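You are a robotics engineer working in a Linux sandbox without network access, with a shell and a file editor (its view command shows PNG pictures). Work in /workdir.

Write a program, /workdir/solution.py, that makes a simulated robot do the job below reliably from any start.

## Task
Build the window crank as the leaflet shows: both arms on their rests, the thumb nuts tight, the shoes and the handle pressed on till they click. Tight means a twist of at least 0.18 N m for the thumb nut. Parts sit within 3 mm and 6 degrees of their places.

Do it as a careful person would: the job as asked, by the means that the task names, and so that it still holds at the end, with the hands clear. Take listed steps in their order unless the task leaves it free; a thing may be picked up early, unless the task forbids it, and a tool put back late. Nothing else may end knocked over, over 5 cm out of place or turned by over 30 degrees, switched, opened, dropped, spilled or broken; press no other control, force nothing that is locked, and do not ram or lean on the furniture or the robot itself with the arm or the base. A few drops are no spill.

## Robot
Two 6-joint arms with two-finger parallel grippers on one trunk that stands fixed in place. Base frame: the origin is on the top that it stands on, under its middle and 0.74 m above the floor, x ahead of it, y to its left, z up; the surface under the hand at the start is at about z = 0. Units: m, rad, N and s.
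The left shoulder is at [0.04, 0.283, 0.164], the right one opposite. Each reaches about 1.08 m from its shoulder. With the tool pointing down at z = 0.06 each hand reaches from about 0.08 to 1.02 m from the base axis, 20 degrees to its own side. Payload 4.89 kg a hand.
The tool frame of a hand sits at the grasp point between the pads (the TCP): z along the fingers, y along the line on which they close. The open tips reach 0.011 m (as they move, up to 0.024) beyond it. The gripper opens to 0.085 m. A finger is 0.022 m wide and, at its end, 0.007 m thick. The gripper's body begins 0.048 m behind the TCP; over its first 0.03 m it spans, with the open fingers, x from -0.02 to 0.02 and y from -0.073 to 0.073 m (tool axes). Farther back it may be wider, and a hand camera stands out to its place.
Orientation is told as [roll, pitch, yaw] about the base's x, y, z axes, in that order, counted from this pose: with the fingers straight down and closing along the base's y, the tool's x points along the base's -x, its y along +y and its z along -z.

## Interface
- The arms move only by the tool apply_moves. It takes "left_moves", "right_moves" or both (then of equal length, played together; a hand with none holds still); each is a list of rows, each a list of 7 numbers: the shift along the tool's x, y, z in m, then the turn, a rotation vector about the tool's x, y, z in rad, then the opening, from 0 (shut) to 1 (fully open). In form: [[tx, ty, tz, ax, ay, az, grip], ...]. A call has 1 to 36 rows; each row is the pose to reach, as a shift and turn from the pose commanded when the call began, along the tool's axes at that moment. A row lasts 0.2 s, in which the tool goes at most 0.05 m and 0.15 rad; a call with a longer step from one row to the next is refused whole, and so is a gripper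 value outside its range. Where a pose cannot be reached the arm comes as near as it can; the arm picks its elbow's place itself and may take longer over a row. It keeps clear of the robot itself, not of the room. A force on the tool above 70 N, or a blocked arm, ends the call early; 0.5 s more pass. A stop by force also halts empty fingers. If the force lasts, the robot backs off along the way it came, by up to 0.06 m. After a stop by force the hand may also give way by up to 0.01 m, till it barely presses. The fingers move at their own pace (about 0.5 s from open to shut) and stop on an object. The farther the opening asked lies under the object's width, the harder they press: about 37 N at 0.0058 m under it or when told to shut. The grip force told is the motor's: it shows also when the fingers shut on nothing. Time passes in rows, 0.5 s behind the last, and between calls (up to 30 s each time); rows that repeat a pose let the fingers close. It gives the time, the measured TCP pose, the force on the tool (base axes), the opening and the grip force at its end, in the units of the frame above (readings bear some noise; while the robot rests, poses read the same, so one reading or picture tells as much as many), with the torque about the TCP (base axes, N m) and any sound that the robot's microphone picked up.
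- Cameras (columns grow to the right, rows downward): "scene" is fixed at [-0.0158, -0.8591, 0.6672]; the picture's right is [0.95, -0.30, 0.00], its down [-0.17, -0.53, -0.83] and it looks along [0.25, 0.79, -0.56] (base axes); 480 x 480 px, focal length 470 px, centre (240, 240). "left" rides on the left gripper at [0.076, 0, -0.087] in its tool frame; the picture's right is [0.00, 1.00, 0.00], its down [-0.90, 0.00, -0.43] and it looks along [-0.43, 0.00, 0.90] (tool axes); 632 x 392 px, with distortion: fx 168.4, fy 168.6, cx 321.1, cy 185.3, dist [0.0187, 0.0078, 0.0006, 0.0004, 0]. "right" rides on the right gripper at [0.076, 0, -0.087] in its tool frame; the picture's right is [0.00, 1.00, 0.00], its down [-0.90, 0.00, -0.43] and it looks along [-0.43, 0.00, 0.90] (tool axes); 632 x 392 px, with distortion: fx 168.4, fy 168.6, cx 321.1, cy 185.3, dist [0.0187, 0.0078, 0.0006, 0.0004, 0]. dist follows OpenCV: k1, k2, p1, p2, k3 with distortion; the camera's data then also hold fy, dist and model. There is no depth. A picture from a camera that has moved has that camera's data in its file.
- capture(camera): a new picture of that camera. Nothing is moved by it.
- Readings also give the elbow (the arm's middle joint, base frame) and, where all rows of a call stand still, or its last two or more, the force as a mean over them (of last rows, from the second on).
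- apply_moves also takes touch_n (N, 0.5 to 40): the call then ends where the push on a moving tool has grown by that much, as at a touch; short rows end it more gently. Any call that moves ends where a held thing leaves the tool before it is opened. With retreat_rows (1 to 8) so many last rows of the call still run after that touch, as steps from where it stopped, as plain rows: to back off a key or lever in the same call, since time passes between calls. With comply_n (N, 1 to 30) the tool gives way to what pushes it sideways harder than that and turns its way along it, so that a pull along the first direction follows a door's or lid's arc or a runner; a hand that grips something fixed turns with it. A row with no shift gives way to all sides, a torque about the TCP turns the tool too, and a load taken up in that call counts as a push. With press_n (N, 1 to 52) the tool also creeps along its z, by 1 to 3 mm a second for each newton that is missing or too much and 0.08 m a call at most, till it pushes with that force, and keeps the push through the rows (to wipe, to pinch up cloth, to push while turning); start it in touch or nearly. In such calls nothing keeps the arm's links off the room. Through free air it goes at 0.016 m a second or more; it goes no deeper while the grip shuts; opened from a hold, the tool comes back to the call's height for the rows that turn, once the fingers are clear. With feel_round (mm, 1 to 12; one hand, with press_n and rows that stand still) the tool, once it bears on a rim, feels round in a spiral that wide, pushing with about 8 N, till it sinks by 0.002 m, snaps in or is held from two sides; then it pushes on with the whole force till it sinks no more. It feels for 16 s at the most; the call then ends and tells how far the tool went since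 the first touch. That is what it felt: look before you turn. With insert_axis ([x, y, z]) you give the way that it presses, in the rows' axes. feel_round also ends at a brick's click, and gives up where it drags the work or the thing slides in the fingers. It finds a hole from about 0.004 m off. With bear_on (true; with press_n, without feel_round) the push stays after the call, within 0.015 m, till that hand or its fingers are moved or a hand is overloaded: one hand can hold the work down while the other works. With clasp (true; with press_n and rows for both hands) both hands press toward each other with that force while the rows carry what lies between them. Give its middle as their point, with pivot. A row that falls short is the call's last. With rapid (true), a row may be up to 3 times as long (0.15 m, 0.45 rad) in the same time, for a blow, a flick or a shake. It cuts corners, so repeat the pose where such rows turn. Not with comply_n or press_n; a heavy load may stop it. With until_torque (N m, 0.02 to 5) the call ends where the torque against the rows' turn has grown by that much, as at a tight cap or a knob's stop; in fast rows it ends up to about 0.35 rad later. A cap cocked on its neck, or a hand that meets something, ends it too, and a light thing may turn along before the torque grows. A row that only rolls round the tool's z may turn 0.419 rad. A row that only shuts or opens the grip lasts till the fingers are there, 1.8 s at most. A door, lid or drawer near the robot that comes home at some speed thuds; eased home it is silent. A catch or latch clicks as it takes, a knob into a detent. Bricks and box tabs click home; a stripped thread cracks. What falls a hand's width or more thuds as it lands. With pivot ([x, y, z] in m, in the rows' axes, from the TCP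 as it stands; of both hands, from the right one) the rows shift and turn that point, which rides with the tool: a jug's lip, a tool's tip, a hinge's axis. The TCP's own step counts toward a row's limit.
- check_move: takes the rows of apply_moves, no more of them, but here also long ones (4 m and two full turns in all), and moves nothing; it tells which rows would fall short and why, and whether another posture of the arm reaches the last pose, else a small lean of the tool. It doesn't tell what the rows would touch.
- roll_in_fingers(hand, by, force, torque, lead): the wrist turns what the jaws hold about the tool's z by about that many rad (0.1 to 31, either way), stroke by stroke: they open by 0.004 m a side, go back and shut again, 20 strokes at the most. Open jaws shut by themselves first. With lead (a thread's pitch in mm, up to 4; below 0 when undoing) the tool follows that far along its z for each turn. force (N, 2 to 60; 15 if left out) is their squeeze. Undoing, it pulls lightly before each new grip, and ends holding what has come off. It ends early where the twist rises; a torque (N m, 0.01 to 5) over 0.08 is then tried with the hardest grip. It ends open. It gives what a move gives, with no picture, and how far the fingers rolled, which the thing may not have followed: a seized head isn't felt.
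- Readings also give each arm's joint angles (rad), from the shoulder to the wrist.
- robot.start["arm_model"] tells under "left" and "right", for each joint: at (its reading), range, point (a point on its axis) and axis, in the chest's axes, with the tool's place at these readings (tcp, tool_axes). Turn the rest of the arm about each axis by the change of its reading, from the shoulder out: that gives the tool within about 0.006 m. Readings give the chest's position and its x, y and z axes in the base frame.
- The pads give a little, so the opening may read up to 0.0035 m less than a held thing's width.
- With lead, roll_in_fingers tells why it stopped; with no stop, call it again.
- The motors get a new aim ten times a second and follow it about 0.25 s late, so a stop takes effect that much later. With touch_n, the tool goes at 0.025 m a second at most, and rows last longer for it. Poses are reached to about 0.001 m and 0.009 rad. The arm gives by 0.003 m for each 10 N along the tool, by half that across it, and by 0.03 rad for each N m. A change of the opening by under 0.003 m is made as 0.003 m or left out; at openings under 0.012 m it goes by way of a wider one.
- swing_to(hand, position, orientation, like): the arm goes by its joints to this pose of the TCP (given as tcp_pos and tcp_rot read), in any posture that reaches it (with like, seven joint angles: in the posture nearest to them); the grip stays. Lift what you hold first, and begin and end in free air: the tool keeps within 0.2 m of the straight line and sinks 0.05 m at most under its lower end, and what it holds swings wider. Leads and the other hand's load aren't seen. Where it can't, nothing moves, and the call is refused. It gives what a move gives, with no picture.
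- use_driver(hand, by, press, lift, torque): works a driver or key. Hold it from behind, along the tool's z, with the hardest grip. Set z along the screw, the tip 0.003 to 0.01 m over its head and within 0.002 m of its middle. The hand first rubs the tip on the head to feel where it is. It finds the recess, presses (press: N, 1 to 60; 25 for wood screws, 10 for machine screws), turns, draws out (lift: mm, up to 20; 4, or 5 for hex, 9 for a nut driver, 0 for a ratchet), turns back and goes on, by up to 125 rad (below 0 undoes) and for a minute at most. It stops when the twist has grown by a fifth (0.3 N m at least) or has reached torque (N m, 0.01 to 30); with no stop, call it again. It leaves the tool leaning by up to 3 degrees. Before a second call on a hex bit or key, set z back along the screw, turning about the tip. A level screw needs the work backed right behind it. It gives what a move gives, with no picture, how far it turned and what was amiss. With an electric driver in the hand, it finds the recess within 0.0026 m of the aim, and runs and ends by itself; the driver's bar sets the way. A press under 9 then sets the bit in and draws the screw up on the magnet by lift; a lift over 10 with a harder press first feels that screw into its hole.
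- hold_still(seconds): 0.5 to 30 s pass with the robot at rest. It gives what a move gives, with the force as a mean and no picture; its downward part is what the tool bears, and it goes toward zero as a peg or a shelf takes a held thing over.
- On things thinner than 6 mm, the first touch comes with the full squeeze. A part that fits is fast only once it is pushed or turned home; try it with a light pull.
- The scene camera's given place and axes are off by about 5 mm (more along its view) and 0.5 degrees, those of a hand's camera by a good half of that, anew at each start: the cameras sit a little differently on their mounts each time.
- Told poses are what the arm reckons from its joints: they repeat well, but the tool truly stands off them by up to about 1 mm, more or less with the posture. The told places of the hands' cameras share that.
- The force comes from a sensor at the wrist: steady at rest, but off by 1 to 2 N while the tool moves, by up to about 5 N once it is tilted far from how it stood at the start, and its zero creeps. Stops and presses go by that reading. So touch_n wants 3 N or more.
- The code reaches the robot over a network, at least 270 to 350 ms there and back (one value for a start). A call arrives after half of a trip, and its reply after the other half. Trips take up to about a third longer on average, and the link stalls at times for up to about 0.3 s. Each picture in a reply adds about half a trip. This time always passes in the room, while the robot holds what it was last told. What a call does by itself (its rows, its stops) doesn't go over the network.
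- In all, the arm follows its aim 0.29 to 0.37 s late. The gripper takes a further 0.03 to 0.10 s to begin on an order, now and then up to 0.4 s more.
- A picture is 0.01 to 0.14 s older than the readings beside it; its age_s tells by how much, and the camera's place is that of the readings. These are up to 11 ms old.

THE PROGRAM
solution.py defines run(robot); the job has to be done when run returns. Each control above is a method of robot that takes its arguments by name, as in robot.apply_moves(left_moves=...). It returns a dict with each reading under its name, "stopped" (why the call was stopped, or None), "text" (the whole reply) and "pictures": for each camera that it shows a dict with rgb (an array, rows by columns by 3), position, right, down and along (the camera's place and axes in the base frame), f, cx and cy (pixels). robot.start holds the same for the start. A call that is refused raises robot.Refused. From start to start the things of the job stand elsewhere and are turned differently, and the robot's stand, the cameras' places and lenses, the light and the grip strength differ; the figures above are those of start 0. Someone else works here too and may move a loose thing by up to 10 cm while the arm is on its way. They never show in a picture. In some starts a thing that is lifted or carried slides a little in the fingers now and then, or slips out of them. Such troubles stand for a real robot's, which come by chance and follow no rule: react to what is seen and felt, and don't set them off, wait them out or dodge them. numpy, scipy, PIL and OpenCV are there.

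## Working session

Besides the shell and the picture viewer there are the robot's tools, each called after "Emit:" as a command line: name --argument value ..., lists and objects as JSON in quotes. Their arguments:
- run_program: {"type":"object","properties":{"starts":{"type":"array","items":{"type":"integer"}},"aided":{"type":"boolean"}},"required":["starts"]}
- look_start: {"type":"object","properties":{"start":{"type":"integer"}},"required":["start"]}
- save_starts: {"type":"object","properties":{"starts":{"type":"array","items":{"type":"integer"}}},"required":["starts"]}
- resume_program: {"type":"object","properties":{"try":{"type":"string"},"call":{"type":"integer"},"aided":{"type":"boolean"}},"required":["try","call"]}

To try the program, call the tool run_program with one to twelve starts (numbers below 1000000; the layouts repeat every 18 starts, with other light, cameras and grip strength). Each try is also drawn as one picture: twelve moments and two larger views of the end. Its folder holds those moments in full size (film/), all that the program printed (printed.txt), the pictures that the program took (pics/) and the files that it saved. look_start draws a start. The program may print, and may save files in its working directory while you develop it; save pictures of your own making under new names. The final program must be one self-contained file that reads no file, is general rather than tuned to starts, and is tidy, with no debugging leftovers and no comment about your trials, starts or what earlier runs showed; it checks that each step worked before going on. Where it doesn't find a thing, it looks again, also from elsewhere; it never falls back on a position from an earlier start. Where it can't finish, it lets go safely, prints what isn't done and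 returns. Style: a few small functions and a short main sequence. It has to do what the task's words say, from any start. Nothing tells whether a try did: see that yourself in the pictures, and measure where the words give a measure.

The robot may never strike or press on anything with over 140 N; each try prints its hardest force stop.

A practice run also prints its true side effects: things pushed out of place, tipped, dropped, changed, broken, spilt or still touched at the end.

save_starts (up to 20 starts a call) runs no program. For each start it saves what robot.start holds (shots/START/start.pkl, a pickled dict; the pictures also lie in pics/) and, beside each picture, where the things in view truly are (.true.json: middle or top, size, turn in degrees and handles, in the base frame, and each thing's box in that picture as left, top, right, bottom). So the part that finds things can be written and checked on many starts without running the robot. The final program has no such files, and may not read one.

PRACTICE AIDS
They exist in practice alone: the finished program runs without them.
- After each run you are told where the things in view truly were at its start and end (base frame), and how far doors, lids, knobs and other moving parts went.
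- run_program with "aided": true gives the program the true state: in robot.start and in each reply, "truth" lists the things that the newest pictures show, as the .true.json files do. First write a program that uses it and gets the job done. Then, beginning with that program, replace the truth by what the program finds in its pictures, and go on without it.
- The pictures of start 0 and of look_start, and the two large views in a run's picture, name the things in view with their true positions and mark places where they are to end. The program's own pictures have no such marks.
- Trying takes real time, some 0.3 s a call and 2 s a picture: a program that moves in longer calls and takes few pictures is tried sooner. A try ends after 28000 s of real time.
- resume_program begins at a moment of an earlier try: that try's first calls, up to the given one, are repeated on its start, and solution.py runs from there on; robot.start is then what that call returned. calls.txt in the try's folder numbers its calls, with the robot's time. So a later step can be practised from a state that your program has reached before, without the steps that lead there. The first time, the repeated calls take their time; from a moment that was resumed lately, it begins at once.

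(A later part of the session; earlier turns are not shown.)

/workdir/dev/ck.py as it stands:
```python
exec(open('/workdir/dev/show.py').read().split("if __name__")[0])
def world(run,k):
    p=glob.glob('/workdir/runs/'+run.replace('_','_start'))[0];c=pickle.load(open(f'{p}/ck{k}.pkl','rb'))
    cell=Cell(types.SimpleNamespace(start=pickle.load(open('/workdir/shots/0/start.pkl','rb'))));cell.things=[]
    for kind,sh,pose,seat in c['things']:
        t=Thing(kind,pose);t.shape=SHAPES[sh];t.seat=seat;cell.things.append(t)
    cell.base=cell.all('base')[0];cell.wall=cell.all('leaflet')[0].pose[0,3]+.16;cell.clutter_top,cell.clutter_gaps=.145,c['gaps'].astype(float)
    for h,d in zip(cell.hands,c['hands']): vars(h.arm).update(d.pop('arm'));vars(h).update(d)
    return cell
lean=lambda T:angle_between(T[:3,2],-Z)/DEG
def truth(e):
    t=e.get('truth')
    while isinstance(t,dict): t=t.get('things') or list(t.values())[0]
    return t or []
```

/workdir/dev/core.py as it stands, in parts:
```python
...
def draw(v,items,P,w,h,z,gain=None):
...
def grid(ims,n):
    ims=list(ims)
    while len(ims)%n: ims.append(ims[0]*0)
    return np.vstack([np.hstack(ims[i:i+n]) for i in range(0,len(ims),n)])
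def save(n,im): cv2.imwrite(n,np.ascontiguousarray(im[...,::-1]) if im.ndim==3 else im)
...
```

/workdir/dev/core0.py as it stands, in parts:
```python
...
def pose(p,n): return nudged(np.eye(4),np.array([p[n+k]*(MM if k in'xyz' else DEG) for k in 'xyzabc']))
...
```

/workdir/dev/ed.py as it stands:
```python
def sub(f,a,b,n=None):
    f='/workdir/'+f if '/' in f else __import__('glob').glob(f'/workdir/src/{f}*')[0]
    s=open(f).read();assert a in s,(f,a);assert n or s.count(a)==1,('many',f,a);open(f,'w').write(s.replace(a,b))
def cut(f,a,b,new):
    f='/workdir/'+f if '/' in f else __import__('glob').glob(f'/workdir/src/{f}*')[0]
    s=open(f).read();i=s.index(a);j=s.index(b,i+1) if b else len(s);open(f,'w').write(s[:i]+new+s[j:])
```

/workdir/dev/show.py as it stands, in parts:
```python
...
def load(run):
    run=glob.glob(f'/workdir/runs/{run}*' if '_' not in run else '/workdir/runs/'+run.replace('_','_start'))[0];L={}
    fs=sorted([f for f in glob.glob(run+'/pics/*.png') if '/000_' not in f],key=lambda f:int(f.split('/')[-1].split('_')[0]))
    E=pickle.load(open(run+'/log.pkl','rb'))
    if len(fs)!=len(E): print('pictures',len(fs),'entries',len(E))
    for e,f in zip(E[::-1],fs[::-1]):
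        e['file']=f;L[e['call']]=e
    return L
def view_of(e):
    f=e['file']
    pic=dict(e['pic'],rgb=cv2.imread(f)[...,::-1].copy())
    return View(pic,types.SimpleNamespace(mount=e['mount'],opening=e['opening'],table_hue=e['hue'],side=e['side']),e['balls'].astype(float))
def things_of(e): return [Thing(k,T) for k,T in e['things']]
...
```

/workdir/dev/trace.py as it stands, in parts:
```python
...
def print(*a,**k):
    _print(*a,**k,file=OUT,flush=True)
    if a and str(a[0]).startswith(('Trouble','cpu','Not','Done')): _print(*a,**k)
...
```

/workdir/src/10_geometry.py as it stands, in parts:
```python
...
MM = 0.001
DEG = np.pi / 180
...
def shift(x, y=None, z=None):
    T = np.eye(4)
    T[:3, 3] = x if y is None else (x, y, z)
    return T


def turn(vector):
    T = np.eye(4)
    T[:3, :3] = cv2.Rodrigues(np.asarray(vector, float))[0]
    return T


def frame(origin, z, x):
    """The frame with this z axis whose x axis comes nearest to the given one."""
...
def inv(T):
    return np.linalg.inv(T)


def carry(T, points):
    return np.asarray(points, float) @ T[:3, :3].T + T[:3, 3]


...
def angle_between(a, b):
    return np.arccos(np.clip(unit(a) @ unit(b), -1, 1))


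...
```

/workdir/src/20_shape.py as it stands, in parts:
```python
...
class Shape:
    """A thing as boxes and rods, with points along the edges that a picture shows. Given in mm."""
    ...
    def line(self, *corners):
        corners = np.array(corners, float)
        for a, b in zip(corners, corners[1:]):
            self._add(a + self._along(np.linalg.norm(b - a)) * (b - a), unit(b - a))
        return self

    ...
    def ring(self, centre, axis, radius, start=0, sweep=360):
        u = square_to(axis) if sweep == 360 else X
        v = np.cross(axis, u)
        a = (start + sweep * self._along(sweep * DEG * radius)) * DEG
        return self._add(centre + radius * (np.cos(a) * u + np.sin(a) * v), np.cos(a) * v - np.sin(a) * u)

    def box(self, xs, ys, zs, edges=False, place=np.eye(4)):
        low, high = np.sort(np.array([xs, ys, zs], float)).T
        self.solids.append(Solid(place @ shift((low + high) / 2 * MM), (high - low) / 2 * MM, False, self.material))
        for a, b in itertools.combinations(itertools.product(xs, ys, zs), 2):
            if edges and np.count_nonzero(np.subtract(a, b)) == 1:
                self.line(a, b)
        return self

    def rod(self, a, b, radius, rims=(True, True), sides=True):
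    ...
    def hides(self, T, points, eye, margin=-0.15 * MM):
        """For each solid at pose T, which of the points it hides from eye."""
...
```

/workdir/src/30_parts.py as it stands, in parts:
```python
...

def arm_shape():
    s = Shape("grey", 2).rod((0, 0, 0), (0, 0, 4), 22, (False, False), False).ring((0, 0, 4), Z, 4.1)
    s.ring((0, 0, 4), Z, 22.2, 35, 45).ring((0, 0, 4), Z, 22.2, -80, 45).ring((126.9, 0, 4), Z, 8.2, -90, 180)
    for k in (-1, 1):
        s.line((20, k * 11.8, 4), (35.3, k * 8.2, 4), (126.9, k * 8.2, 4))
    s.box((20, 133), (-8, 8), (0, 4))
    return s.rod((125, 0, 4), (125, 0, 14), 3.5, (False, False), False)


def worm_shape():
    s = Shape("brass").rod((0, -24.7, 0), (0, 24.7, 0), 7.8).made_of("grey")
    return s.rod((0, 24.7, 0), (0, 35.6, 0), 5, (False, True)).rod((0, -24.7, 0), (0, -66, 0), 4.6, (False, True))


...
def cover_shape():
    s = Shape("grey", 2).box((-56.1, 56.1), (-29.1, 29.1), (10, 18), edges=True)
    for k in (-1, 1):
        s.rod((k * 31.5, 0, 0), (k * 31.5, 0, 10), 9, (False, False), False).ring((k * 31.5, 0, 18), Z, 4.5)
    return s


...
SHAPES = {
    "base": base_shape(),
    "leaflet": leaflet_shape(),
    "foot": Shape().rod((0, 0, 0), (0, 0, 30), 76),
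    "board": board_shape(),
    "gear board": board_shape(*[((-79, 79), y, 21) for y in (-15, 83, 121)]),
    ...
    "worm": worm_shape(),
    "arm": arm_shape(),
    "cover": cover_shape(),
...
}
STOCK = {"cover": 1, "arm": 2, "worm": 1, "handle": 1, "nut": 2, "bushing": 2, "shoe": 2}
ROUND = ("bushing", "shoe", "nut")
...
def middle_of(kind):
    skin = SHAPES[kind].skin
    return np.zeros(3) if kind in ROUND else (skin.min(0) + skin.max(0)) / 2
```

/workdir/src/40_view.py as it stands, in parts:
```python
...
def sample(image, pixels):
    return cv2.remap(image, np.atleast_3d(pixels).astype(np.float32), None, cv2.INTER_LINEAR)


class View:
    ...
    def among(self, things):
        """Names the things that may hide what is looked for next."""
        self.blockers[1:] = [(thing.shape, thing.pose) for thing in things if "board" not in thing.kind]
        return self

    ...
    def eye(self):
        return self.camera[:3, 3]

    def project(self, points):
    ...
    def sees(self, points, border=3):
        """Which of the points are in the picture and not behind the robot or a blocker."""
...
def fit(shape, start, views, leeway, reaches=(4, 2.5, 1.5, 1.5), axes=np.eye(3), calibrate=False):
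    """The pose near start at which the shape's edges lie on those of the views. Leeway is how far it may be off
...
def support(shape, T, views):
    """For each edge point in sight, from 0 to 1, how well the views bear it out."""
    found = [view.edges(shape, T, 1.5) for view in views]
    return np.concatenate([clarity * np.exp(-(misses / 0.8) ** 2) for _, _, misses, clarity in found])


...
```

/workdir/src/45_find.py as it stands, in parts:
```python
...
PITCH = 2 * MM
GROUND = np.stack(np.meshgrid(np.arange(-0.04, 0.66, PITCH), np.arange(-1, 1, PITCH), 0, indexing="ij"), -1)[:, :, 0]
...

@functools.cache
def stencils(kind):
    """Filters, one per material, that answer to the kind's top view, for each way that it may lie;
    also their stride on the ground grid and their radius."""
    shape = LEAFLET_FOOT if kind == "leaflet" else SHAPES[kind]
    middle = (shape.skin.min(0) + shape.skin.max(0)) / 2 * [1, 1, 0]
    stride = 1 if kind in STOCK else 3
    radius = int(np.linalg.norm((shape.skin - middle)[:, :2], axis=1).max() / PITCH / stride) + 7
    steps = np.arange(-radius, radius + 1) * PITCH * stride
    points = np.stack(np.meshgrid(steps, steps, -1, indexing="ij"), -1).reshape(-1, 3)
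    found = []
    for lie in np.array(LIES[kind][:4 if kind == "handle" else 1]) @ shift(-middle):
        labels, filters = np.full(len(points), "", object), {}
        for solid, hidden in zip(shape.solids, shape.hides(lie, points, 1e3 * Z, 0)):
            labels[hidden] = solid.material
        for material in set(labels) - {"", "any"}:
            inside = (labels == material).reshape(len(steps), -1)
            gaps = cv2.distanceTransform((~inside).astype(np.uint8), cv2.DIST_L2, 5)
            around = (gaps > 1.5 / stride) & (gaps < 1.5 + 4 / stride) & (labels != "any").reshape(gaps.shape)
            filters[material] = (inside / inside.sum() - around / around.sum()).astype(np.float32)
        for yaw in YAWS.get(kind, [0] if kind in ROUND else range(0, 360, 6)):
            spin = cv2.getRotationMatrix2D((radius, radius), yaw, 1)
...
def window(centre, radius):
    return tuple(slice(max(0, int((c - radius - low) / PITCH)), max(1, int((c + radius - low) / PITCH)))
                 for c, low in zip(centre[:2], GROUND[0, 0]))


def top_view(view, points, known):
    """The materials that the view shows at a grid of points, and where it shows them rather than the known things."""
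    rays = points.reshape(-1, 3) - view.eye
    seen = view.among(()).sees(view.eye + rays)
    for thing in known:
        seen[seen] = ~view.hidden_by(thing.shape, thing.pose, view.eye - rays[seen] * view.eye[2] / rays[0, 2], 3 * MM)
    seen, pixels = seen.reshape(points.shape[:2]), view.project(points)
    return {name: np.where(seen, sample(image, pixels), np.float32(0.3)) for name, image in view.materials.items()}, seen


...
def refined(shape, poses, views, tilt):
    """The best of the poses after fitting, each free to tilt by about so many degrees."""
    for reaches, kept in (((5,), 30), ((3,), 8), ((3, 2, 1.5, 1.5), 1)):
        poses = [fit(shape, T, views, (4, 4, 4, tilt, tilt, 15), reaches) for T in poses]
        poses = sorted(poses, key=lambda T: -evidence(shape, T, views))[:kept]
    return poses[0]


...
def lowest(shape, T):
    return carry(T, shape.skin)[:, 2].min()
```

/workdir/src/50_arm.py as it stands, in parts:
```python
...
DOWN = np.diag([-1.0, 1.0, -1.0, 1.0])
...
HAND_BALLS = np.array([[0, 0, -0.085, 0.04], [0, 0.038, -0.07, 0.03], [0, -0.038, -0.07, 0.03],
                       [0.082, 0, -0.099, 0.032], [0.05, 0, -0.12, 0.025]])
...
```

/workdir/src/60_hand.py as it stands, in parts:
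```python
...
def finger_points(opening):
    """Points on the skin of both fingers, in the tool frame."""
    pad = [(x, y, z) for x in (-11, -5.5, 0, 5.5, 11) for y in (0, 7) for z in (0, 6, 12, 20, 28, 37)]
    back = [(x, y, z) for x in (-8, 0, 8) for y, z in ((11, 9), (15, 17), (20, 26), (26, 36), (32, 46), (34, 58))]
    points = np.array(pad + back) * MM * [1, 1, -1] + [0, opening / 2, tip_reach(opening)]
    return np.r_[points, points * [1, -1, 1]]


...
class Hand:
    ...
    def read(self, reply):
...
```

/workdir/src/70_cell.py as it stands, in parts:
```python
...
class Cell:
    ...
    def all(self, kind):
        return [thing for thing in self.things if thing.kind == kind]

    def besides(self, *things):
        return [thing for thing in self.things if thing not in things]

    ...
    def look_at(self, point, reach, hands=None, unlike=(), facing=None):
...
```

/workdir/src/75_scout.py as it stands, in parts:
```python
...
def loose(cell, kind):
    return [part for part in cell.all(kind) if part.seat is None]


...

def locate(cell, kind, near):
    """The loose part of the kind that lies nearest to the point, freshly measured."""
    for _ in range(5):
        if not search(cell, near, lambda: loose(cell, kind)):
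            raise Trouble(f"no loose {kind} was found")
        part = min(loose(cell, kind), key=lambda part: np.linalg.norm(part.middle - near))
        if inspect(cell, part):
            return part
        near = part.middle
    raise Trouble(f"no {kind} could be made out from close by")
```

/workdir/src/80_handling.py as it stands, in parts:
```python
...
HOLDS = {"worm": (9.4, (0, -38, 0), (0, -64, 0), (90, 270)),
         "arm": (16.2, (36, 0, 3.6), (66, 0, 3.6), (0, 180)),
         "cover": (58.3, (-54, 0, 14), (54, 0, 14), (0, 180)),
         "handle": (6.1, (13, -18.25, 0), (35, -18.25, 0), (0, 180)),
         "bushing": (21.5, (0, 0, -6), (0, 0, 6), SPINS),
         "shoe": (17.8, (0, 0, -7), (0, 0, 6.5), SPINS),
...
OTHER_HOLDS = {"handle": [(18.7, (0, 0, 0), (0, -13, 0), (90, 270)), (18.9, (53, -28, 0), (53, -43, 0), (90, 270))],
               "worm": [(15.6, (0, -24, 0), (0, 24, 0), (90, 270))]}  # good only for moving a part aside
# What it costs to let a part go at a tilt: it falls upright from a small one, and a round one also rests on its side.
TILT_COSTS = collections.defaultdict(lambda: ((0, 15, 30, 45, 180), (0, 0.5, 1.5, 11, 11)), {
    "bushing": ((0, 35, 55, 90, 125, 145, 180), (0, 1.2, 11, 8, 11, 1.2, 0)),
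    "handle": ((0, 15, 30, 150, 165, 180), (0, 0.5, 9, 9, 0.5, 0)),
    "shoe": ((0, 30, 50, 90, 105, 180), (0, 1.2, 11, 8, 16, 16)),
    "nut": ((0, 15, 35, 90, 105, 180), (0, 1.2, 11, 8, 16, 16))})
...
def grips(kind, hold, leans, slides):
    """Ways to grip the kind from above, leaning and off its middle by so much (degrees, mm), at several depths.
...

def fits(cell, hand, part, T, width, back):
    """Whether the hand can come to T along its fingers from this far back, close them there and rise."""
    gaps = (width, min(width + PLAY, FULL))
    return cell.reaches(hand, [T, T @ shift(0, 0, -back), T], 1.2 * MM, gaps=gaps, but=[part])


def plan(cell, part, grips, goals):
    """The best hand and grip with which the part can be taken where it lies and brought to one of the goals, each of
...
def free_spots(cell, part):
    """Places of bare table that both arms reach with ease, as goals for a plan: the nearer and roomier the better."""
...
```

```bash
cd /workdir; cat dev/core.py; for r in 037_119 037_121 037_122 037_123 036_116 032_91 025_64; do echo == $r; grep -A8 "slipped" runs/${r/_/_start}/trace.txt | grep "INJ\|slipped\|inspect" | tail -n 3 | cut -c1-120; grep "== step" runs/${r/_/_start}/trace.txt | tail -n 1; done
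```

```text
import os,gc,glob,pickle,sys,time,types
for f in sorted(glob.glob('/workdir/src/*.py')): exec(compile(open(f).read(),f,'exec'))
NAMES={'crank operator base':'base','gear parts board':'gear board','worm parts board':'worm board','worm shaft':'worm','gear arm':'arm','gear cover':'cover','crank handle':'handle','slide shoe':'shoe','thumb nut':'nut','bushing':'bushing','leaflet':'leaflet'}
def data(s,cal=True):
    gc.collect()
    d=pickle.load(open(glob.glob(f'/workdir/runs/00[78]_start{s}/data.pkl')[0],'rb'))
    H={k:types.SimpleNamespace(side=k,mount=MOUNT.copy(),arm=Arm(d['start'],k),table_hue=None) for k in('left','right')}
    for e in d['log']:
        h=H[e['side']];h.opening=e['opening']
        if h.table_hue is None: h.table_hue=table_hue(e['pic']['rgb'])
        B=[]
        for g,q in zip(H.values(),e['angles']): B+=g.arm.chain(q)[1:3 if g is h else 4]
        e['v']=View(e['pic'],h,np.concatenate(B)+[0,0,0,.012])
    d['H']=H;d['get']=lambda k:[t for t in d['truth'] if NAMES.get(t['name'])==k]
    d['views']=lambda tag,side=None:[e['v'] for e in d['log'] if e['tag']==tag and side in(None,e['side'])]
    b=d['get']('base')[0];d['B']=shift(*b['centre'][:2],0)@turn(b['yaw']*DEG*Z)
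    if cal:
        for k,h in H.items(): h.base=fit(SHAPES['base'],d['B'],d['views']('cal',k),(5,5,.5,.1,.1,2),(6,4,3,2,1.5,1.5),calibrate=True)
    return d
def draw(v,items,P,w,h,z,gain=None):
    rgb=v.picture['rgb'];gain=gain or min(2,110/np.median(rgb[:200]))
    u0=np.round(v.project(np.array(P,float))-[w/2,h/2]);M=np.array([[1/z,0,u0[0]],[0,1/z,u0[1]]])
    im=np.clip(cv2.warpAffine(rgb,M,(int(w*z),int(h*z)),flags=cv2.INTER_CUBIC|cv2.WARP_INVERSE_MAP)*float(gain),0,255).astype(np.uint8)
    for sh,T in items:
        Q=v.edges(sh,T,1.5)[0]
        for q in (v.project(Q)-u0)*z:
            if abs(q).max()<5000: cv2.circle(im,(int(q[0]*8),int(q[1]*8)),6,(255,0,255),-1,16,3)
    return im[::-1,::-1].copy()
def grid(ims,n):
    ims=list(ims)
    while len(ims)%n: ims.append(ims[0]*0)
    return np.vstack([np.hstack(ims[i:i+n]) for i in range(0,len(ims),n)])
def save(n,im): cv2.imwrite(n,np.ascontiguousarray(im[...,::-1]) if im.ndim==3 else im)
np.set_printoptions(suppress=True,linewidth=170,precision=2)
== 037_119
Trouble: the worm slipped out of the fingers
 #94 inspect worm False [371.4 -52.1  12. ] tilt0 3s ERR[-28.6 109.7 -62. ] t90/0
== step 1 at call 67
== 037_121
 #130 inspect worm True [ 498.2 -830.8    7.1] tilt0 8s ERR[-0.1 -0.1 -0.9] t90/0
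Trouble: the arm slipped out of the fingers
 #276 inspect arm False [ 274.  -387.3    5. ] tilt0 2s ERR[-50.5 -20.3  -4. ] t90/0
== step 5 at call 251
== 037_122
Trouble: the worm slipped out of the fingers
 #95 inspect worm False [381.4  42.5  12. ] tilt0 3s ERR[-19.6 100.3 -62. ] t90/0
== step 1 at call 67
== 037_123
Trouble: the worm slipped out of the fingers
 #94 inspect worm False [306.8 -59.3  12. ] tilt0 3s ERR[ -4.2  59.5 -62. ] t90/0
== step 1 at call 69
== 036_116
Trouble: the arm slipped out of the fingers
 #225 inspect arm False [284.8 139.6   5. ] tilt0 3s ERR[-23.7 -66.4 -61. ] t16/0
 #234 inspect arm True [430.2 370.2  20.9] tilt0 3s ERR[ 1.7 -0.1 -0.1] t0/0
== step 5 at call 259
== 032_91
 #274 inspect cover False [ 339.  -119.4    3. ] tilt0 3s ERR[  9.   88.6 -26. ] t30/0
 #286 inspect cover True [ 328.9 -203.2   30. ] tilt30 7s ERR[-1.2  0.3 -0.2] t30/30
 #307 inspect cover True [159.9 -76.2  -0.6] tilt0 4s ERR[-1.1 -0.2 -0.6] t0/0
== step 16 at call 810
== 025_64
Trouble: the nut slipped out of the fingers
 #394 inspect nut False [ 375.2 -113.5   12. ] tilt0 2s ERR[   2.2   16.5 -107.1] t0/0
== step 8 at call 321
```

```bash
cd /workdir; cat > /tmp/v.py <<'E'
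exec(open('/workdir/dev/ck.py').read())
ims=[]
for run,kind in (('037_119','worm'),('037_121','arm'),('037_122','worm'),('037_123','worm'),('036_116','arm'),('037_120','bushing')):
    L=load(run);es=list(L.values());best=None
    for e in sorted(es,key=lambda e:-e['call'])[:25]:
        v=view_of(e);base=[T for k,T in e['things'] if k=='base'][0]
        c=[t for t in truth(e) if kind in t['name'] and 'board' not in t['name']]
        c=[t for t in c if not(kind=='arm' and t['centre'][2]>.08 and t['tilt']<2) and not (kind=='bushing' and t['centre'][2]>.06)]
        if not c: continue
        P=np.array(c[0]['centre']);d=np.linalg.norm(P-v.eye)
        if v.sees(P[None],40)[0] and (best is None or d<best[0]): best=d,v,P,e['call'],c[0]
    if best:
        d,v,P,call,t=best;print(run,call,round(d,3),t['centre'],t['tilt'],t['yaw'],carry(inv(base),P)*1e3)
        ims.append(draw(v,[],P,160,120,3))
save('/tmp/a.png',grid(ims,3))
E
./py /tmp/v.py
```

```text
037_119 428 0.222 [0.4, -0.177, 0.074] 90 -88.0 [112.5   8.   73.8]
037_121 654 0.275 [0.38, -0.367, 0.016] 90 -120.0 [24.9 85.1 15.9]
037_122 446 0.245 [0.401, -0.073, 0.074] 90 -82.0 [101.9 -11.4  74.3]
037_123 439 0.252 [0.311, -0.134, 0.074] 90 -68.0 [ 59.1 -27.3  74.4]
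036_116 747 0.221 [0.364, 0.206, 0.073] 16 130.0 [-182.8   31.    73.5]
037_120 373 0.172 [0.357, 0.159, 0.011] 90 -1.0 [-130.3  -56.9   11.1]
```

View /tmp/a.png

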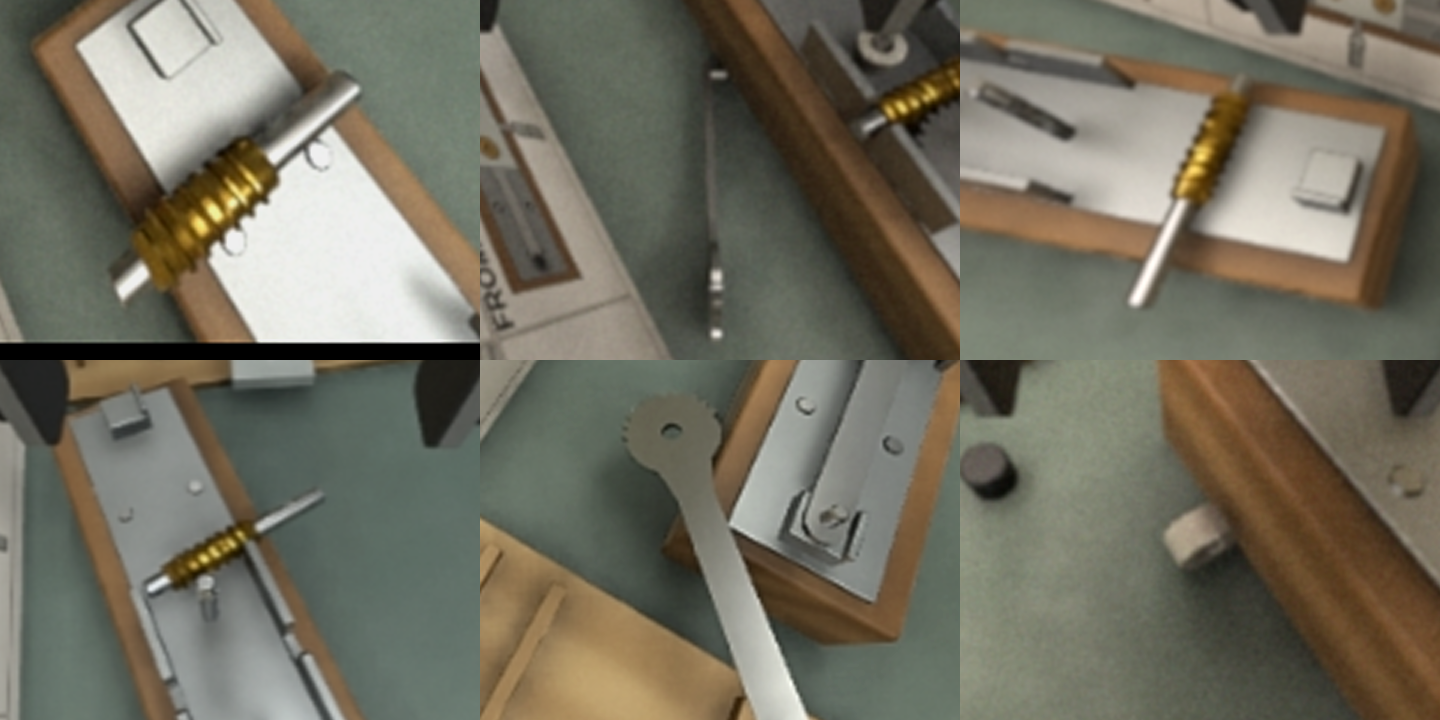

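```bash
cd /workdir; cat > src/47_stray.py <<'E'


# ---------------------------------------------------------------- finding a part that has fallen and may lie anyhow

def on_table(view, points):
    """Where the rays from the view's eye through the points meet the table."""
    rays = points - view.eye.astype(points.dtype)
    return view.eye[:2].astype(points.dtype) - rays[..., :2] * (float(view.eye[2]) / np.minimum(rays[..., 2:], -0.01))


def traces(view, materials, known, grid):
    """How much the view shows of each material, and of edges to them, that no known thing accounts for: as layers
    over a grid of points on the table."""
    maps, seen = top_view(view, grid, ())
    layers = {material: seen * (maps[material] - 0.4) for material in materials}
    strength = (view.slopes ** 2).sum(2)
    edges = strength / (strength + view.faint ** 2) * cv2.dilate(sum(view.materials[m] for m in materials), np.ones((5, 5)))
    for thing in known:
        for u, v in view.project(view.among(known_but(known, thing)).edges(thing.shape, thing.pose, 1.5)[0]).round().astype(int):
            cv2.circle(edges, (u, v), 3, 0, -1)
        for solid, hidden in zip(thing.shape.solids, thing.shape.hides(thing.pose, grid.reshape(-1, 3), view.eye, 2 * MM)):
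            if solid.material in layers:
                layers[solid.material][hidden.reshape(seen.shape)] = 0
    return np.dstack([*layers.values(), seen * sample(edges, view.project(grid))]).astype(np.float32)


def known_but(known, thing):
    return [other for other in known if other is not thing]


def probes(shape, dice, count=50):
    """Points in a shape and on its edges, the shape's materials, and for each point its layer."""
    materials = sorted({solid.material for solid in shape.solids})
    areas = np.array([np.sort(solid.half)[1:].prod() for solid in shape.solids])
    solids = [shape.solids[k] for k in np.searchsorted(np.cumsum(areas), (np.arange(count) + 0.5) / count * areas.sum())]
    inside = [carry(solid.place, solid.half * dice.uniform(-0.8, 0.8, 3)) for solid in solids]
    rims = shape.points[np.linspace(0, len(shape.points) - 1, count).astype(int)]
    return np.r_[inside, rims], materials, np.r_[[materials.index(solid.material) for solid in solids], [len(materials)] * count]


def stray_poses(kind, views, known, centre, radius, dice):
    """The poses near centre, of any tilt and height, that best account for what is new in the views, with their
    scores. They start by chance and climb while the blur goes out of the views."""
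    shape, middle = SHAPES[kind], middle_of(kind)
    points, materials, layer = probes(shape, dice)
    points = (points - middle).astype(np.float32)
    grids = [GROUND[window(on_table(view, centre), 1.5 * (radius + shape.size) + 0.04)] for view in views]
    maps = [traces(view, materials, known, grid) for view, grid in zip(views, grids)]

    def score(turns, places, maps):
        moved = (points @ turns.as_matrix().transpose(0, 2, 1) + places[:, None]).astype(np.float32)
        total = sum(sample(layers, (on_table(view, moved) - grid[0, 0, :2])[..., ::-1] / PITCH)[:, np.arange(len(layer)), layer]
                    for view, grid, layers in zip(views, grids, maps))
        return 2 * total.mean(1) / len(views) - 20 * np.maximum(-moved[..., 2].min(1), 0)

    turns = Rotation.from_quat(dice.normal(size=(12000, 4)))
    places = dice.uniform(np.maximum(centre - radius, [-1, -1, 0]), np.minimum(centre + radius, [1, 1, 0.14]), (len(turns), 3))
    for blur, rounds, kept in ((4, 4, 3000), (2.5, 15, 800), (1.3, 40, 250), (0.7, 50, 100)):
        blurred = [cv2.GaussianBlur(layers, (0, 0), blur) for layers in maps]
        scores = score(turns, places, blurred)
        for _ in range(rounds):
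            steps = blur * PITCH * np.exp(dice.normal(-0.5, 0.8, (len(scores), 2, 1))) * dice.normal(size=(len(scores), 2, 3))
            tried = turns * Rotation.from_rotvec(steps[:, 0] / levers(points)), places + steps[:, 1]
            gains = score(*tried, blurred) - scores
            better = gains[:, None] > 0
            turns = Rotation.from_quat(np.where(better, tried[0].as_quat(), turns.as_quat()))
            places, scores = np.where(better, tried[1], places), scores + np.maximum(gains, 0)
        best = np.argsort(-scores)[:kept]
        turns, places, scores = turns[best], places[best], scores[best]
    return [shift(place) @ turn(vector) @ shift(-middle) for place, vector in zip(places, turns.as_rotvec())], scores


def levers(points):
    """How far the points lie from each axis, on the whole."""
    return 1.5 * np.sqrt((points ** 2).mean(0).sum() - (points ** 2).mean(0))
E
cat > /tmp/h.py <<'E'
exec(open('/workdir/dev/ck.py').read())
ims=[];dice=np.random.default_rng(0)
for run,kind in (('037_119','worm'),('037_121','arm'),('037_122','worm'),('037_123','worm'),('036_116','arm'),('037_120','bushing')):
    L=load(run);es=sorted(L.values(),key=lambda e:-e['call'])[:25];V=[]
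    for e in es:
        v=view_of(e)
        c=[t for t in truth(e) if kind in t['name'] and 'board' not in t['name']]
        c=[t for t in c if not(kind=='arm' and t['centre'][2]>.08 and t['tilt']<2) and not (kind=='bushing' and t['centre'][2]>.06)]
        if not c: continue
        P=np.array(c[0]['centre']);d=np.linalg.norm(P-v.eye);t=c[0]
        if v.sees(P[None],20)[0]: V.append((d,v))
    views=[]
    for d,v in sorted(V,key=lambda p:p[0]):
        if all(angle_between(v.eye-P,w.eye-P)>.3 for w in views) and len(views)<3: views.append(v)
    known=[k for k in things_of(es[0]) if np.linalg.norm(k.middle-P)>.02 and np.linalg.norm(k.middle-P)<.2+k.shape.size or k.kind=='base']
    t0=time.time();Ts,sc=stray_poses(kind,views,known,P+[.03,-.06,0],.16,dice);t1=time.time()
    vs=[v.among(known) for v in views];T=refined(SHAPES[kind],Ts,vs,15)
    print(run,len(views),f"{t1-t0:.0f}s {time.time()-t1:.0f}s",np.round(sc[[0,10,50,99]],2),(carry(Ts[0],middle_of(kind))-P)*1e3,(carry(T,middle_of(kind))-P)*1e3,t['tilt'],round(angle_between(T[:3,2],Z)/DEG),support(SHAPES[kind],T,vs).mean())
    ims+=[draw(views[0],[(SHAPES[kind],Ts[0])],P,160,120,2),draw(views[0],[(SHAPES[kind],T)],P,160,120,2)]
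save('/tmp/a.png',grid(ims,4))
E
./py /tmp/h.py
```

```text
037_119 3 4s 2s [1.1 1.1 0.9 0.8] [-0.1 -1.3 -1.8] [ 0.3 -0.4 -2.5] 90 31 0.38080978393913895
037_121 3 5s 1s [0.8 0.6 0.6 0.6] [  4.5 -10.3  10.4] [106.  -69.3  72.8] 90 78 0.5965206342792453
037_122 3 4s 2s [0.9 0.9 0.8 0.7] [39.5 -8.3 14.1] [-0.3 -0.8  0.2] 90 133 0.3811374091674993
037_123 3 5s 2s [1.  0.9 0.9 0.8] [-2.1 -2.9 -2.1] [ 0.8 -0.3 -0.9] 90 15 0.4867752759512688
036_116 3 6s 1s [1.1 0.8 0.7 0.6] [ 3.1 -1.8 -1.5] [ 1.7 -0.4 -1.7] 16 17 0.7300943313331649
037_120 3 4s 2s [1.2 1.2 0.7 0.7] [-1.5  2.   3.7] [0.6 3.1 0.7] 90 105 0.477988773954955
```

View /tmp/a.png

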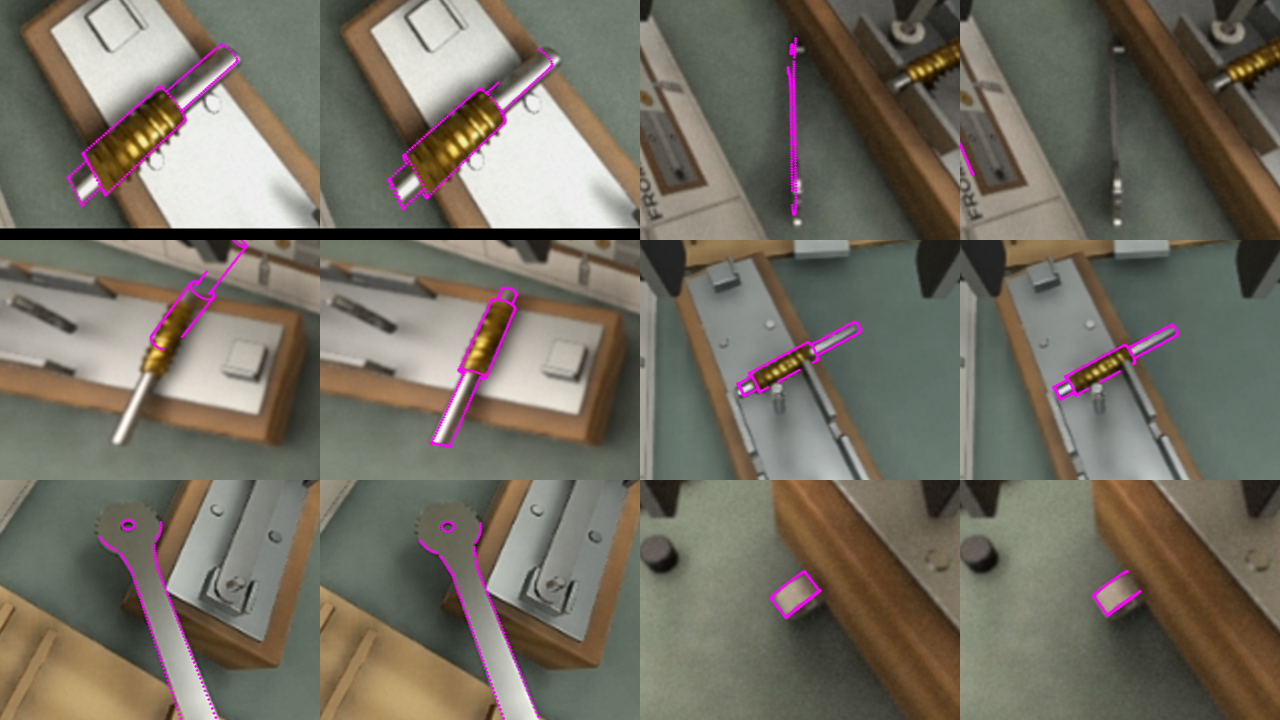

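```bash
cd /workdir; cat dev/ed.py; cat > src/47_stray.py <<'E'


# ---------------------------------------------------------------- finding a part that has fallen and may lie anyhow

def on_table(view, points):
    """Where the rays from the view's eye through the points meet the table."""
    eye = view.eye.astype(points.dtype)
    return eye[:2] - (points - eye)[..., :2] * (eye[2] / np.minimum(points[..., 2:] - eye[2], -0.01))


def traces(view, materials, known, area, open_ground):
    """How much the view shows of each material, and of edges to them, that no known thing accounts for: as layers
    over an area of the table."""
    grid = GROUND[area]
    maps, seen = top_view(view, grid, [thing for thing in known if thing.kind == "leaflet"], 8 * MM)
    layers = {material: maps[material] - 0.4 for material in materials}
    strength = (view.slopes ** 2).sum(2)
    edges = strength / (strength + view.faint ** 2) * cv2.dilate(sum(view.materials[m] for m in materials), np.ones((5, 5)))
    for thing in known:
        points = view.among(other for other in known if other is not thing).edges(thing.shape, thing.pose, 1.5)[0]
        for pixel in view.project(points).round().astype(int).tolist():
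            cv2.circle(edges, pixel, 3, 0, -1)
        for solid, hidden in zip(thing.shape.solids, thing.shape.hides(thing.pose, grid.reshape(-1, 3), view.eye, 2 * MM)):
            if solid.material in layers:
                layers[solid.material][hidden.reshape(seen.shape)] = 0
    return np.dstack([*layers.values(), sample(edges, view.project(grid))]).astype(np.float32) * (seen & open_ground[area])[..., None]


class Spoor:
    """Scores many poses of a part at once, by how much of what is new in the views they account for."""

    def __init__(self, kind, views, known, centre, radius, open_ground, dice):
        shape, self.views = FALLEN[kind], views
        materials = sorted({solid.material for solid in shape.solids})
        areas = np.cumsum([np.sort(solid.half)[1:].prod() for solid in shape.solids])
        solids = [shape.solids[k] for k in np.searchsorted(areas, np.linspace(0.01, 0.99, 50) * areas[-1])]
        inside = [carry(solid.place, solid.half * dice.uniform(-0.8, 0.8, 3)) for solid in solids]
        self.points = np.r_[inside, shape.points[np.linspace(0, len(shape.points) - 1, 50).astype(int)]] - middle_of(kind)
        self.layers = [materials.index(solid.material) for solid in solids] + [len(materials)] * 50
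        areas = [window(on_table(view, centre), 1.5 * (radius + shape.size) + 0.04) for view in views]
        self.corners = [GROUND[area][0, 0, :2].astype(np.float32) for area in areas]
        self.maps = self.sharp = [traces(view, materials, known, area, open_ground) for view, area in zip(views, areas)]

    def blur(self, width):
        self.maps = [cv2.GaussianBlur(layers, (0, 0), width / PITCH) for layers in self.sharp]

    def __call__(self, turns, middles):
        points = (self.points @ turns.as_matrix().transpose(0, 2, 1) + middles[:, None]).astype(np.float32)
        found = sum(sample(layers, (on_table(view, points) - corner)[..., ::-1] / PITCH)
                    for view, corner, layers in zip(self.views, self.corners, self.maps))
        return 2 * found[:, range(100), self.layers].mean(1) / len(self.views) - 20 * np.maximum(-points[..., 2].min(1), 0)


def climb(spoor, centre, radius, dice):
    """The best turns and middles near centre: they start by chance and climb while the blur goes out of the views."""
    turns = Rotation.from_quat(dice.normal(size=(12000, 4)))
    middles = dice.uniform(np.maximum(centre - radius, [-1, -1, 0]), np.minimum(centre + radius, [1, 1, 0.14]), (len(turns), 3))
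    levers = 1.5 * np.sqrt(spoor.points.var(0).sum() - spoor.points.var(0))
    for blur, rounds, kept in ((8 * MM, 4, 3000), (5 * MM, 15, 800), (2.5 * MM, 40, 250), (1.4 * MM, 50, 80)):
        spoor.blur(blur)
        scores = spoor(turns, middles)
        for _ in range(rounds):
            spins, slides = blur * np.exp(dice.normal(-0.5, 0.8, (2, len(scores), 1))) * dice.normal(size=(2, len(scores), 3))
            gains = np.maximum(spoor(turns * Rotation.from_rotvec(spins / levers), middles + slides) - scores, 0)
            taken = gains[:, None] > 0
            turns, middles, scores = turns * Rotation.from_rotvec(taken * spins / levers), middles + taken * slides, scores + gains
        best = np.argsort(-scores)[:kept]
        turns, middles = turns[best], middles[best]
    return turns, middles


def stray_pose(kind, views, known, centre, radius, open_ground, dice):
    """The pose within radius of centre, at any tilt and height, at which the views look most like the kind,
    after its score."""
    spoor, shape, middle = Spoor(kind, views, known, centre, radius, open_ground, dice), FALLEN[kind], middle_of(kind)
    turns, middles = climb(spoor, centre, radius, dice)
    poses = [shift(place) @ turn(vector) @ shift(-middle) for vector, place in zip(turns.as_rotvec(), middles)]
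    poses += [T @ shift(FLIPS[kind]) @ turn(np.pi * axis) @ shift(-FLIPS[kind]) for T in poses[:20] for axis in (X, Y, Z)]
    views = [view.among(known) for view in views]
    for reaches, kept in (((4,), 30), ((3, 2, 1.5), 1)):
        poses = np.array([fit(shape, T, views, (3, 3, 3, 10, 10, 10), reaches) for T in poses])
        scores = spoor(Rotation.from_matrix(poses[:, :3, :3]), poses[:, :3, :3] @ middle + poses[:, :3, 3])
        scores += [found.sum() / max(len(found), 30) for found in (support(shape, T, views) for T in poses)]
        poses = poses[np.argsort(-scores)[:kept]]
    return scores.max(), frame(poses[0][:3, 3], np.cross(np.cross(poses[0][:3, 1], Z), poses[0][:3, 1]), np.cross(poses[0][:3, 1], Z)) if kind == "worm" else poses[0]
E
python3 - <<'E'
exec(open('dev/ed.py').read())
sub('45','def top_view(view, points, known):','def top_view(view, points, known, margin=3 * MM):')
sub('45','view.eye[2] / rays[0, 2], 3 * MM)','view.eye[2] / rays[0, 2], margin)')
cut('30','def arm_shape():','def worm_shape','''def arm_shape(*faces):
    """With the edges of the faces at these heights."""
    s = Shape("grey", 2).rod((0, 0, 0), (0, 0, 4), 22, (False, False), False).box((20, 133), (-8, 8), (0, 4))
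    for z in faces:
        s.ring((0, 0, z), Z, 4.1).ring((0, 0, z), Z, 22.2, 35, 45).ring((0, 0, z), Z, 22.2, -80, 45).ring((126.9, 0, z), Z, 8.2, -90, 180)
        for k in (-1, 1):
            s.line((20, k * 11.8, z), (35.3, k * 8.2, z), (126.9, k * 8.2, z))
    return s.rod((125, 0, 4), (125, 0, 14), 3.5, (False, 0 in faces), 0 in faces)


''')
sub('30','"arm": arm_shape(),','"arm": arm_shape(4),')
sub('30','''STOCK = {''','''# The shapes with the edges that show only when a part has fallen over, and the points about which it looks alike turned.
FALLEN = {**SHAPES, "arm": arm_shape(0, 4), "cover": cover_shape()}
for k in (-1, 1):
    FALLEN["cover"].ring((k * 31.5, 0, 0), Z, 9).ring((k * 31.5, 0, 0), Z, 4.5)
FLIPS = collections.defaultdict(lambda: np.zeros(3), arm=np.array([56, 0, 2]) * MM, cover=14 * MM * Z, handle=np.array([26, -20, 0]) * MM)
STOCK = {''')
sub('75','''def locate(cell, kind, near):''','''def hunt(cell, part):
    """Looks for a part that may lie anyhow, on the work or beside it: from afar, then from close by.
    Returns whether it was there."""
    views, centre = [], part.middle * [1, 1, 0] + 0.09 * Z
    for reach, radius, least in ((0.22, 0.16, 0.7), (0.125 + min(part.shape.size, 0.07), 0.03, 0.9)):
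        for k in range(3):
            with contextlib.suppress(NoWay):
                views.append(cell.look_at(centre, reach, [view.hand for view in views[:1]], views[len(views) - k:]))
        score, T = stray_pose(part.kind, views, cell.besides(part), centre, radius, cell.clutter_gaps > 0.01, cell.dice) if views else (0, None)
        print(f"   hunt {part.kind} {score:.2f}")
        if score < least:
            return False
        part.pose, part.shape = T, FALLEN[part.kind]
        centre = part.middle
    return True


def locate(cell, kind, near):''')
cut('80','@functools.cache\ndef turning_grips','def fits(','''@functools.cache
def turning_grips(kind):
    """The grips with which a part may be moved to a free place, each with the best way to lay it down there."""
    leans = tuple(range(-60, 61, 15) if kind == "worm" else range(-180, 180, 15))
    slides = (0, -4, 4, -7, 7, -9, 9) if kind in (*ROUND, "handle") else tuple(range(-48, 49, 8))
    slants = np.arange(-75, 76, 15)
    puts = np.array([turn(slant * DEG * Y) @ DOWN for slant in slants])
    ups, found = puts[:, 2, :3].T, []
    body = (HAND_BALLS[:, :3] @ ups - HAND_BALLS[:, 3:]).min(0) - 8 * MM
    for grip in (grip for hold in [HOLDS[kind], *OTHER_HOLDS.get(kind, ())] for grip in grips(kind, hold, leans, slides)):
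        lows = (carry(inv(grip.tool), SHAPES[kind].skin) @ ups).min(0)
        drops = np.maximum(0.5 * MM, lows - np.minimum((finger_points(grip.width) @ ups).min(0) - 2 * MM, body))
        tilts = np.arccos(np.clip(grip.tool[2, :3] @ ups, -1, 1)) / DEG
        costs = np.interp(tilts, *TILT_COSTS[kind]) + (slants / 35) ** 2 + drops / (10 * MM)
        best = costs.argmin()
        lie = shift((drops - lows)[best] * Z) @ puts[best] @ inv(grip.tool)
        found.append(grip._replace(cost=grip.cost + costs[best], lie=shift(-carry(lie, middle_of(kind)) * [1, 1, 0]) @ lie))
    return found


''')
sub('80','''               "worm": [(15.6''','''               "arm": [(16.2, (66, 0, 2), (130, 0, 2), (0, 180))],
               "worm": [(15.6''')
sub('80','((0, 15, 30, 45, 180), (0, 0.5, 1.5, 11, 11))','((0, 15, 30, 45, 70, 180), (0, 0.5, 1.5, 6, 14, 60))')
E
cat > /tmp/p.py <<'E'
exec(open('/workdir/dev/ck.py').read())
cell=world('037_118',4)
for kind in ('arm','cover'):
    part=loose(cell,kind)[0];t0=time.time();g=turning_grips(kind);print(kind,len(g),time.time()-t0)
    for yaw in range(0,360,60):
        T=shift(.22,.12,0)@turn(yaw*DEG*Z)@turn((-4*DEG if kind=='arm' else 0)*Y)@turn(np.pi*X)@shift(-middle_of(kind));part.pose=shift(0,0,-lowest(part.shape,T))@T
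        spot=free_spots(cell,part)[0][1];part.pose=shift(*spot[:2,3]-part.middle[:2],0)@part.pose
        t0=time.time();r=plan(cell,part,g,free_spots(cell,part))
        print(yaw,f"{time.time()-t0:.0f}s",r and f"{r.hand.side} cost{r.grip.cost:.1f} lean{lean(part.pose@r.grip.tool):.0f}/{lean(r.goal@r.grip.tool):.0f} tilt{angle_between(r.goal[:3,2],Z)/DEG:.0f} at{r.grip.tool[:3,3]*1e3} drop{lowest(part.shape,r.goal)*1e3:.0f}")
E
./py /tmp/p.py
```

```text
def sub(f,a,b,n=None):
    f='/workdir/'+f if '/' in f else __import__('glob').glob(f'/workdir/src/{f}*')[0]
    s=open(f).read();assert a in s,(f,a);assert n or s.count(a)==1,('many',f,a);open(f,'w').write(s.replace(a,b))
def cut(f,a,b,new):
    f='/workdir/'+f if '/' in f else __import__('glob').glob(f'/workdir/src/{f}*')[0]
    s=open(f).read();i=s.index(a);j=s.index(b,i+1) if b else len(s);open(f,'w').write(s[:i]+new+s[j:])
arm 2262 0.7340641021728516
0 0s right cost22.0 lean26/75 tilt75 at[108.5  -0.  -16.1] drop0
60 0s right cost11.8 lean56/75 tilt45 at[119.2  -0.  -10.2] drop1
120 0s right cost22.0 lean34/75 tilt75 at[ 87.5   0.  -16.1] drop1
180 0s right cost22.0 lean34/75 tilt75 at[ 87.5   0.  -16.1] drop1
240 0s left cost20.1 lean41/75 tilt60 at[ 61.2   0.  -17.9] drop0
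300 0s left cost16.9 lean41/75 tilt60 at[104.7  -0.  -16. ] drop1
cover 1816 0.41916990280151367
0 0s right cost33.9 lean15/75 tilt90 at[-3.2  0.  -5. ] drop41
60 0s right cost29.9 lean15/75 tilt90 at[-3.2  0.  -5. ] drop0
120 0s right cost29.9 lean15/75 tilt90 at[-3.2  0.  -5. ] drop0
180 0s right cost33.9 lean15/75 tilt90 at[ 3.2  0.  -5. ] drop41
240 0s right cost29.9 lean15/75 tilt90 at[ 3.2 -0.  -5. ] drop0
300 0s right cost29.9 lean15/75 tilt90 at[ 3.2 -0.  -5. ] drop0
```

```bash
cd /workdir; python3 - <<'E'
exec(open('dev/ed.py').read())
sub('80','''               "worm": [(15.6''','''               "cover": [(58.3, (-54, 0, 10), (54, 0, 10), (0, 180))],
               "worm": [(15.6''')
sub('80','((0, 15, 30, 45, 70, 180), (0, 0.5, 1.5, 6, 14, 60))','((0, 15, 30, 45, 75, 90, 180), (0, 0.5, 1.5, 6, 14, 30, 40))')
E
./py /tmp/p.py | tail -n 7
```

```text
cover 3632 0.797745943069458
0 0s right cost23.8 lean30/75 tilt75 at[ 9.8 -0.  -6.9] drop34
60 0s right cost19.4 lean45/60 tilt75 at[ 4.6 -0.  -5.9] drop7
120 0s right cost18.7 lean45/60 tilt75 at[-15.2   0.   -5.2] drop1
180 0s right cost23.8 lean30/75 tilt75 at[-9.8  0.  -6.9] drop34
240 0s right cost19.4 lean45/60 tilt75 at[-4.6  0.  -5.9] drop7
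300 0s right cost18.7 lean45/60 tilt75 at[15.2 -0.  -5.2] drop1
```

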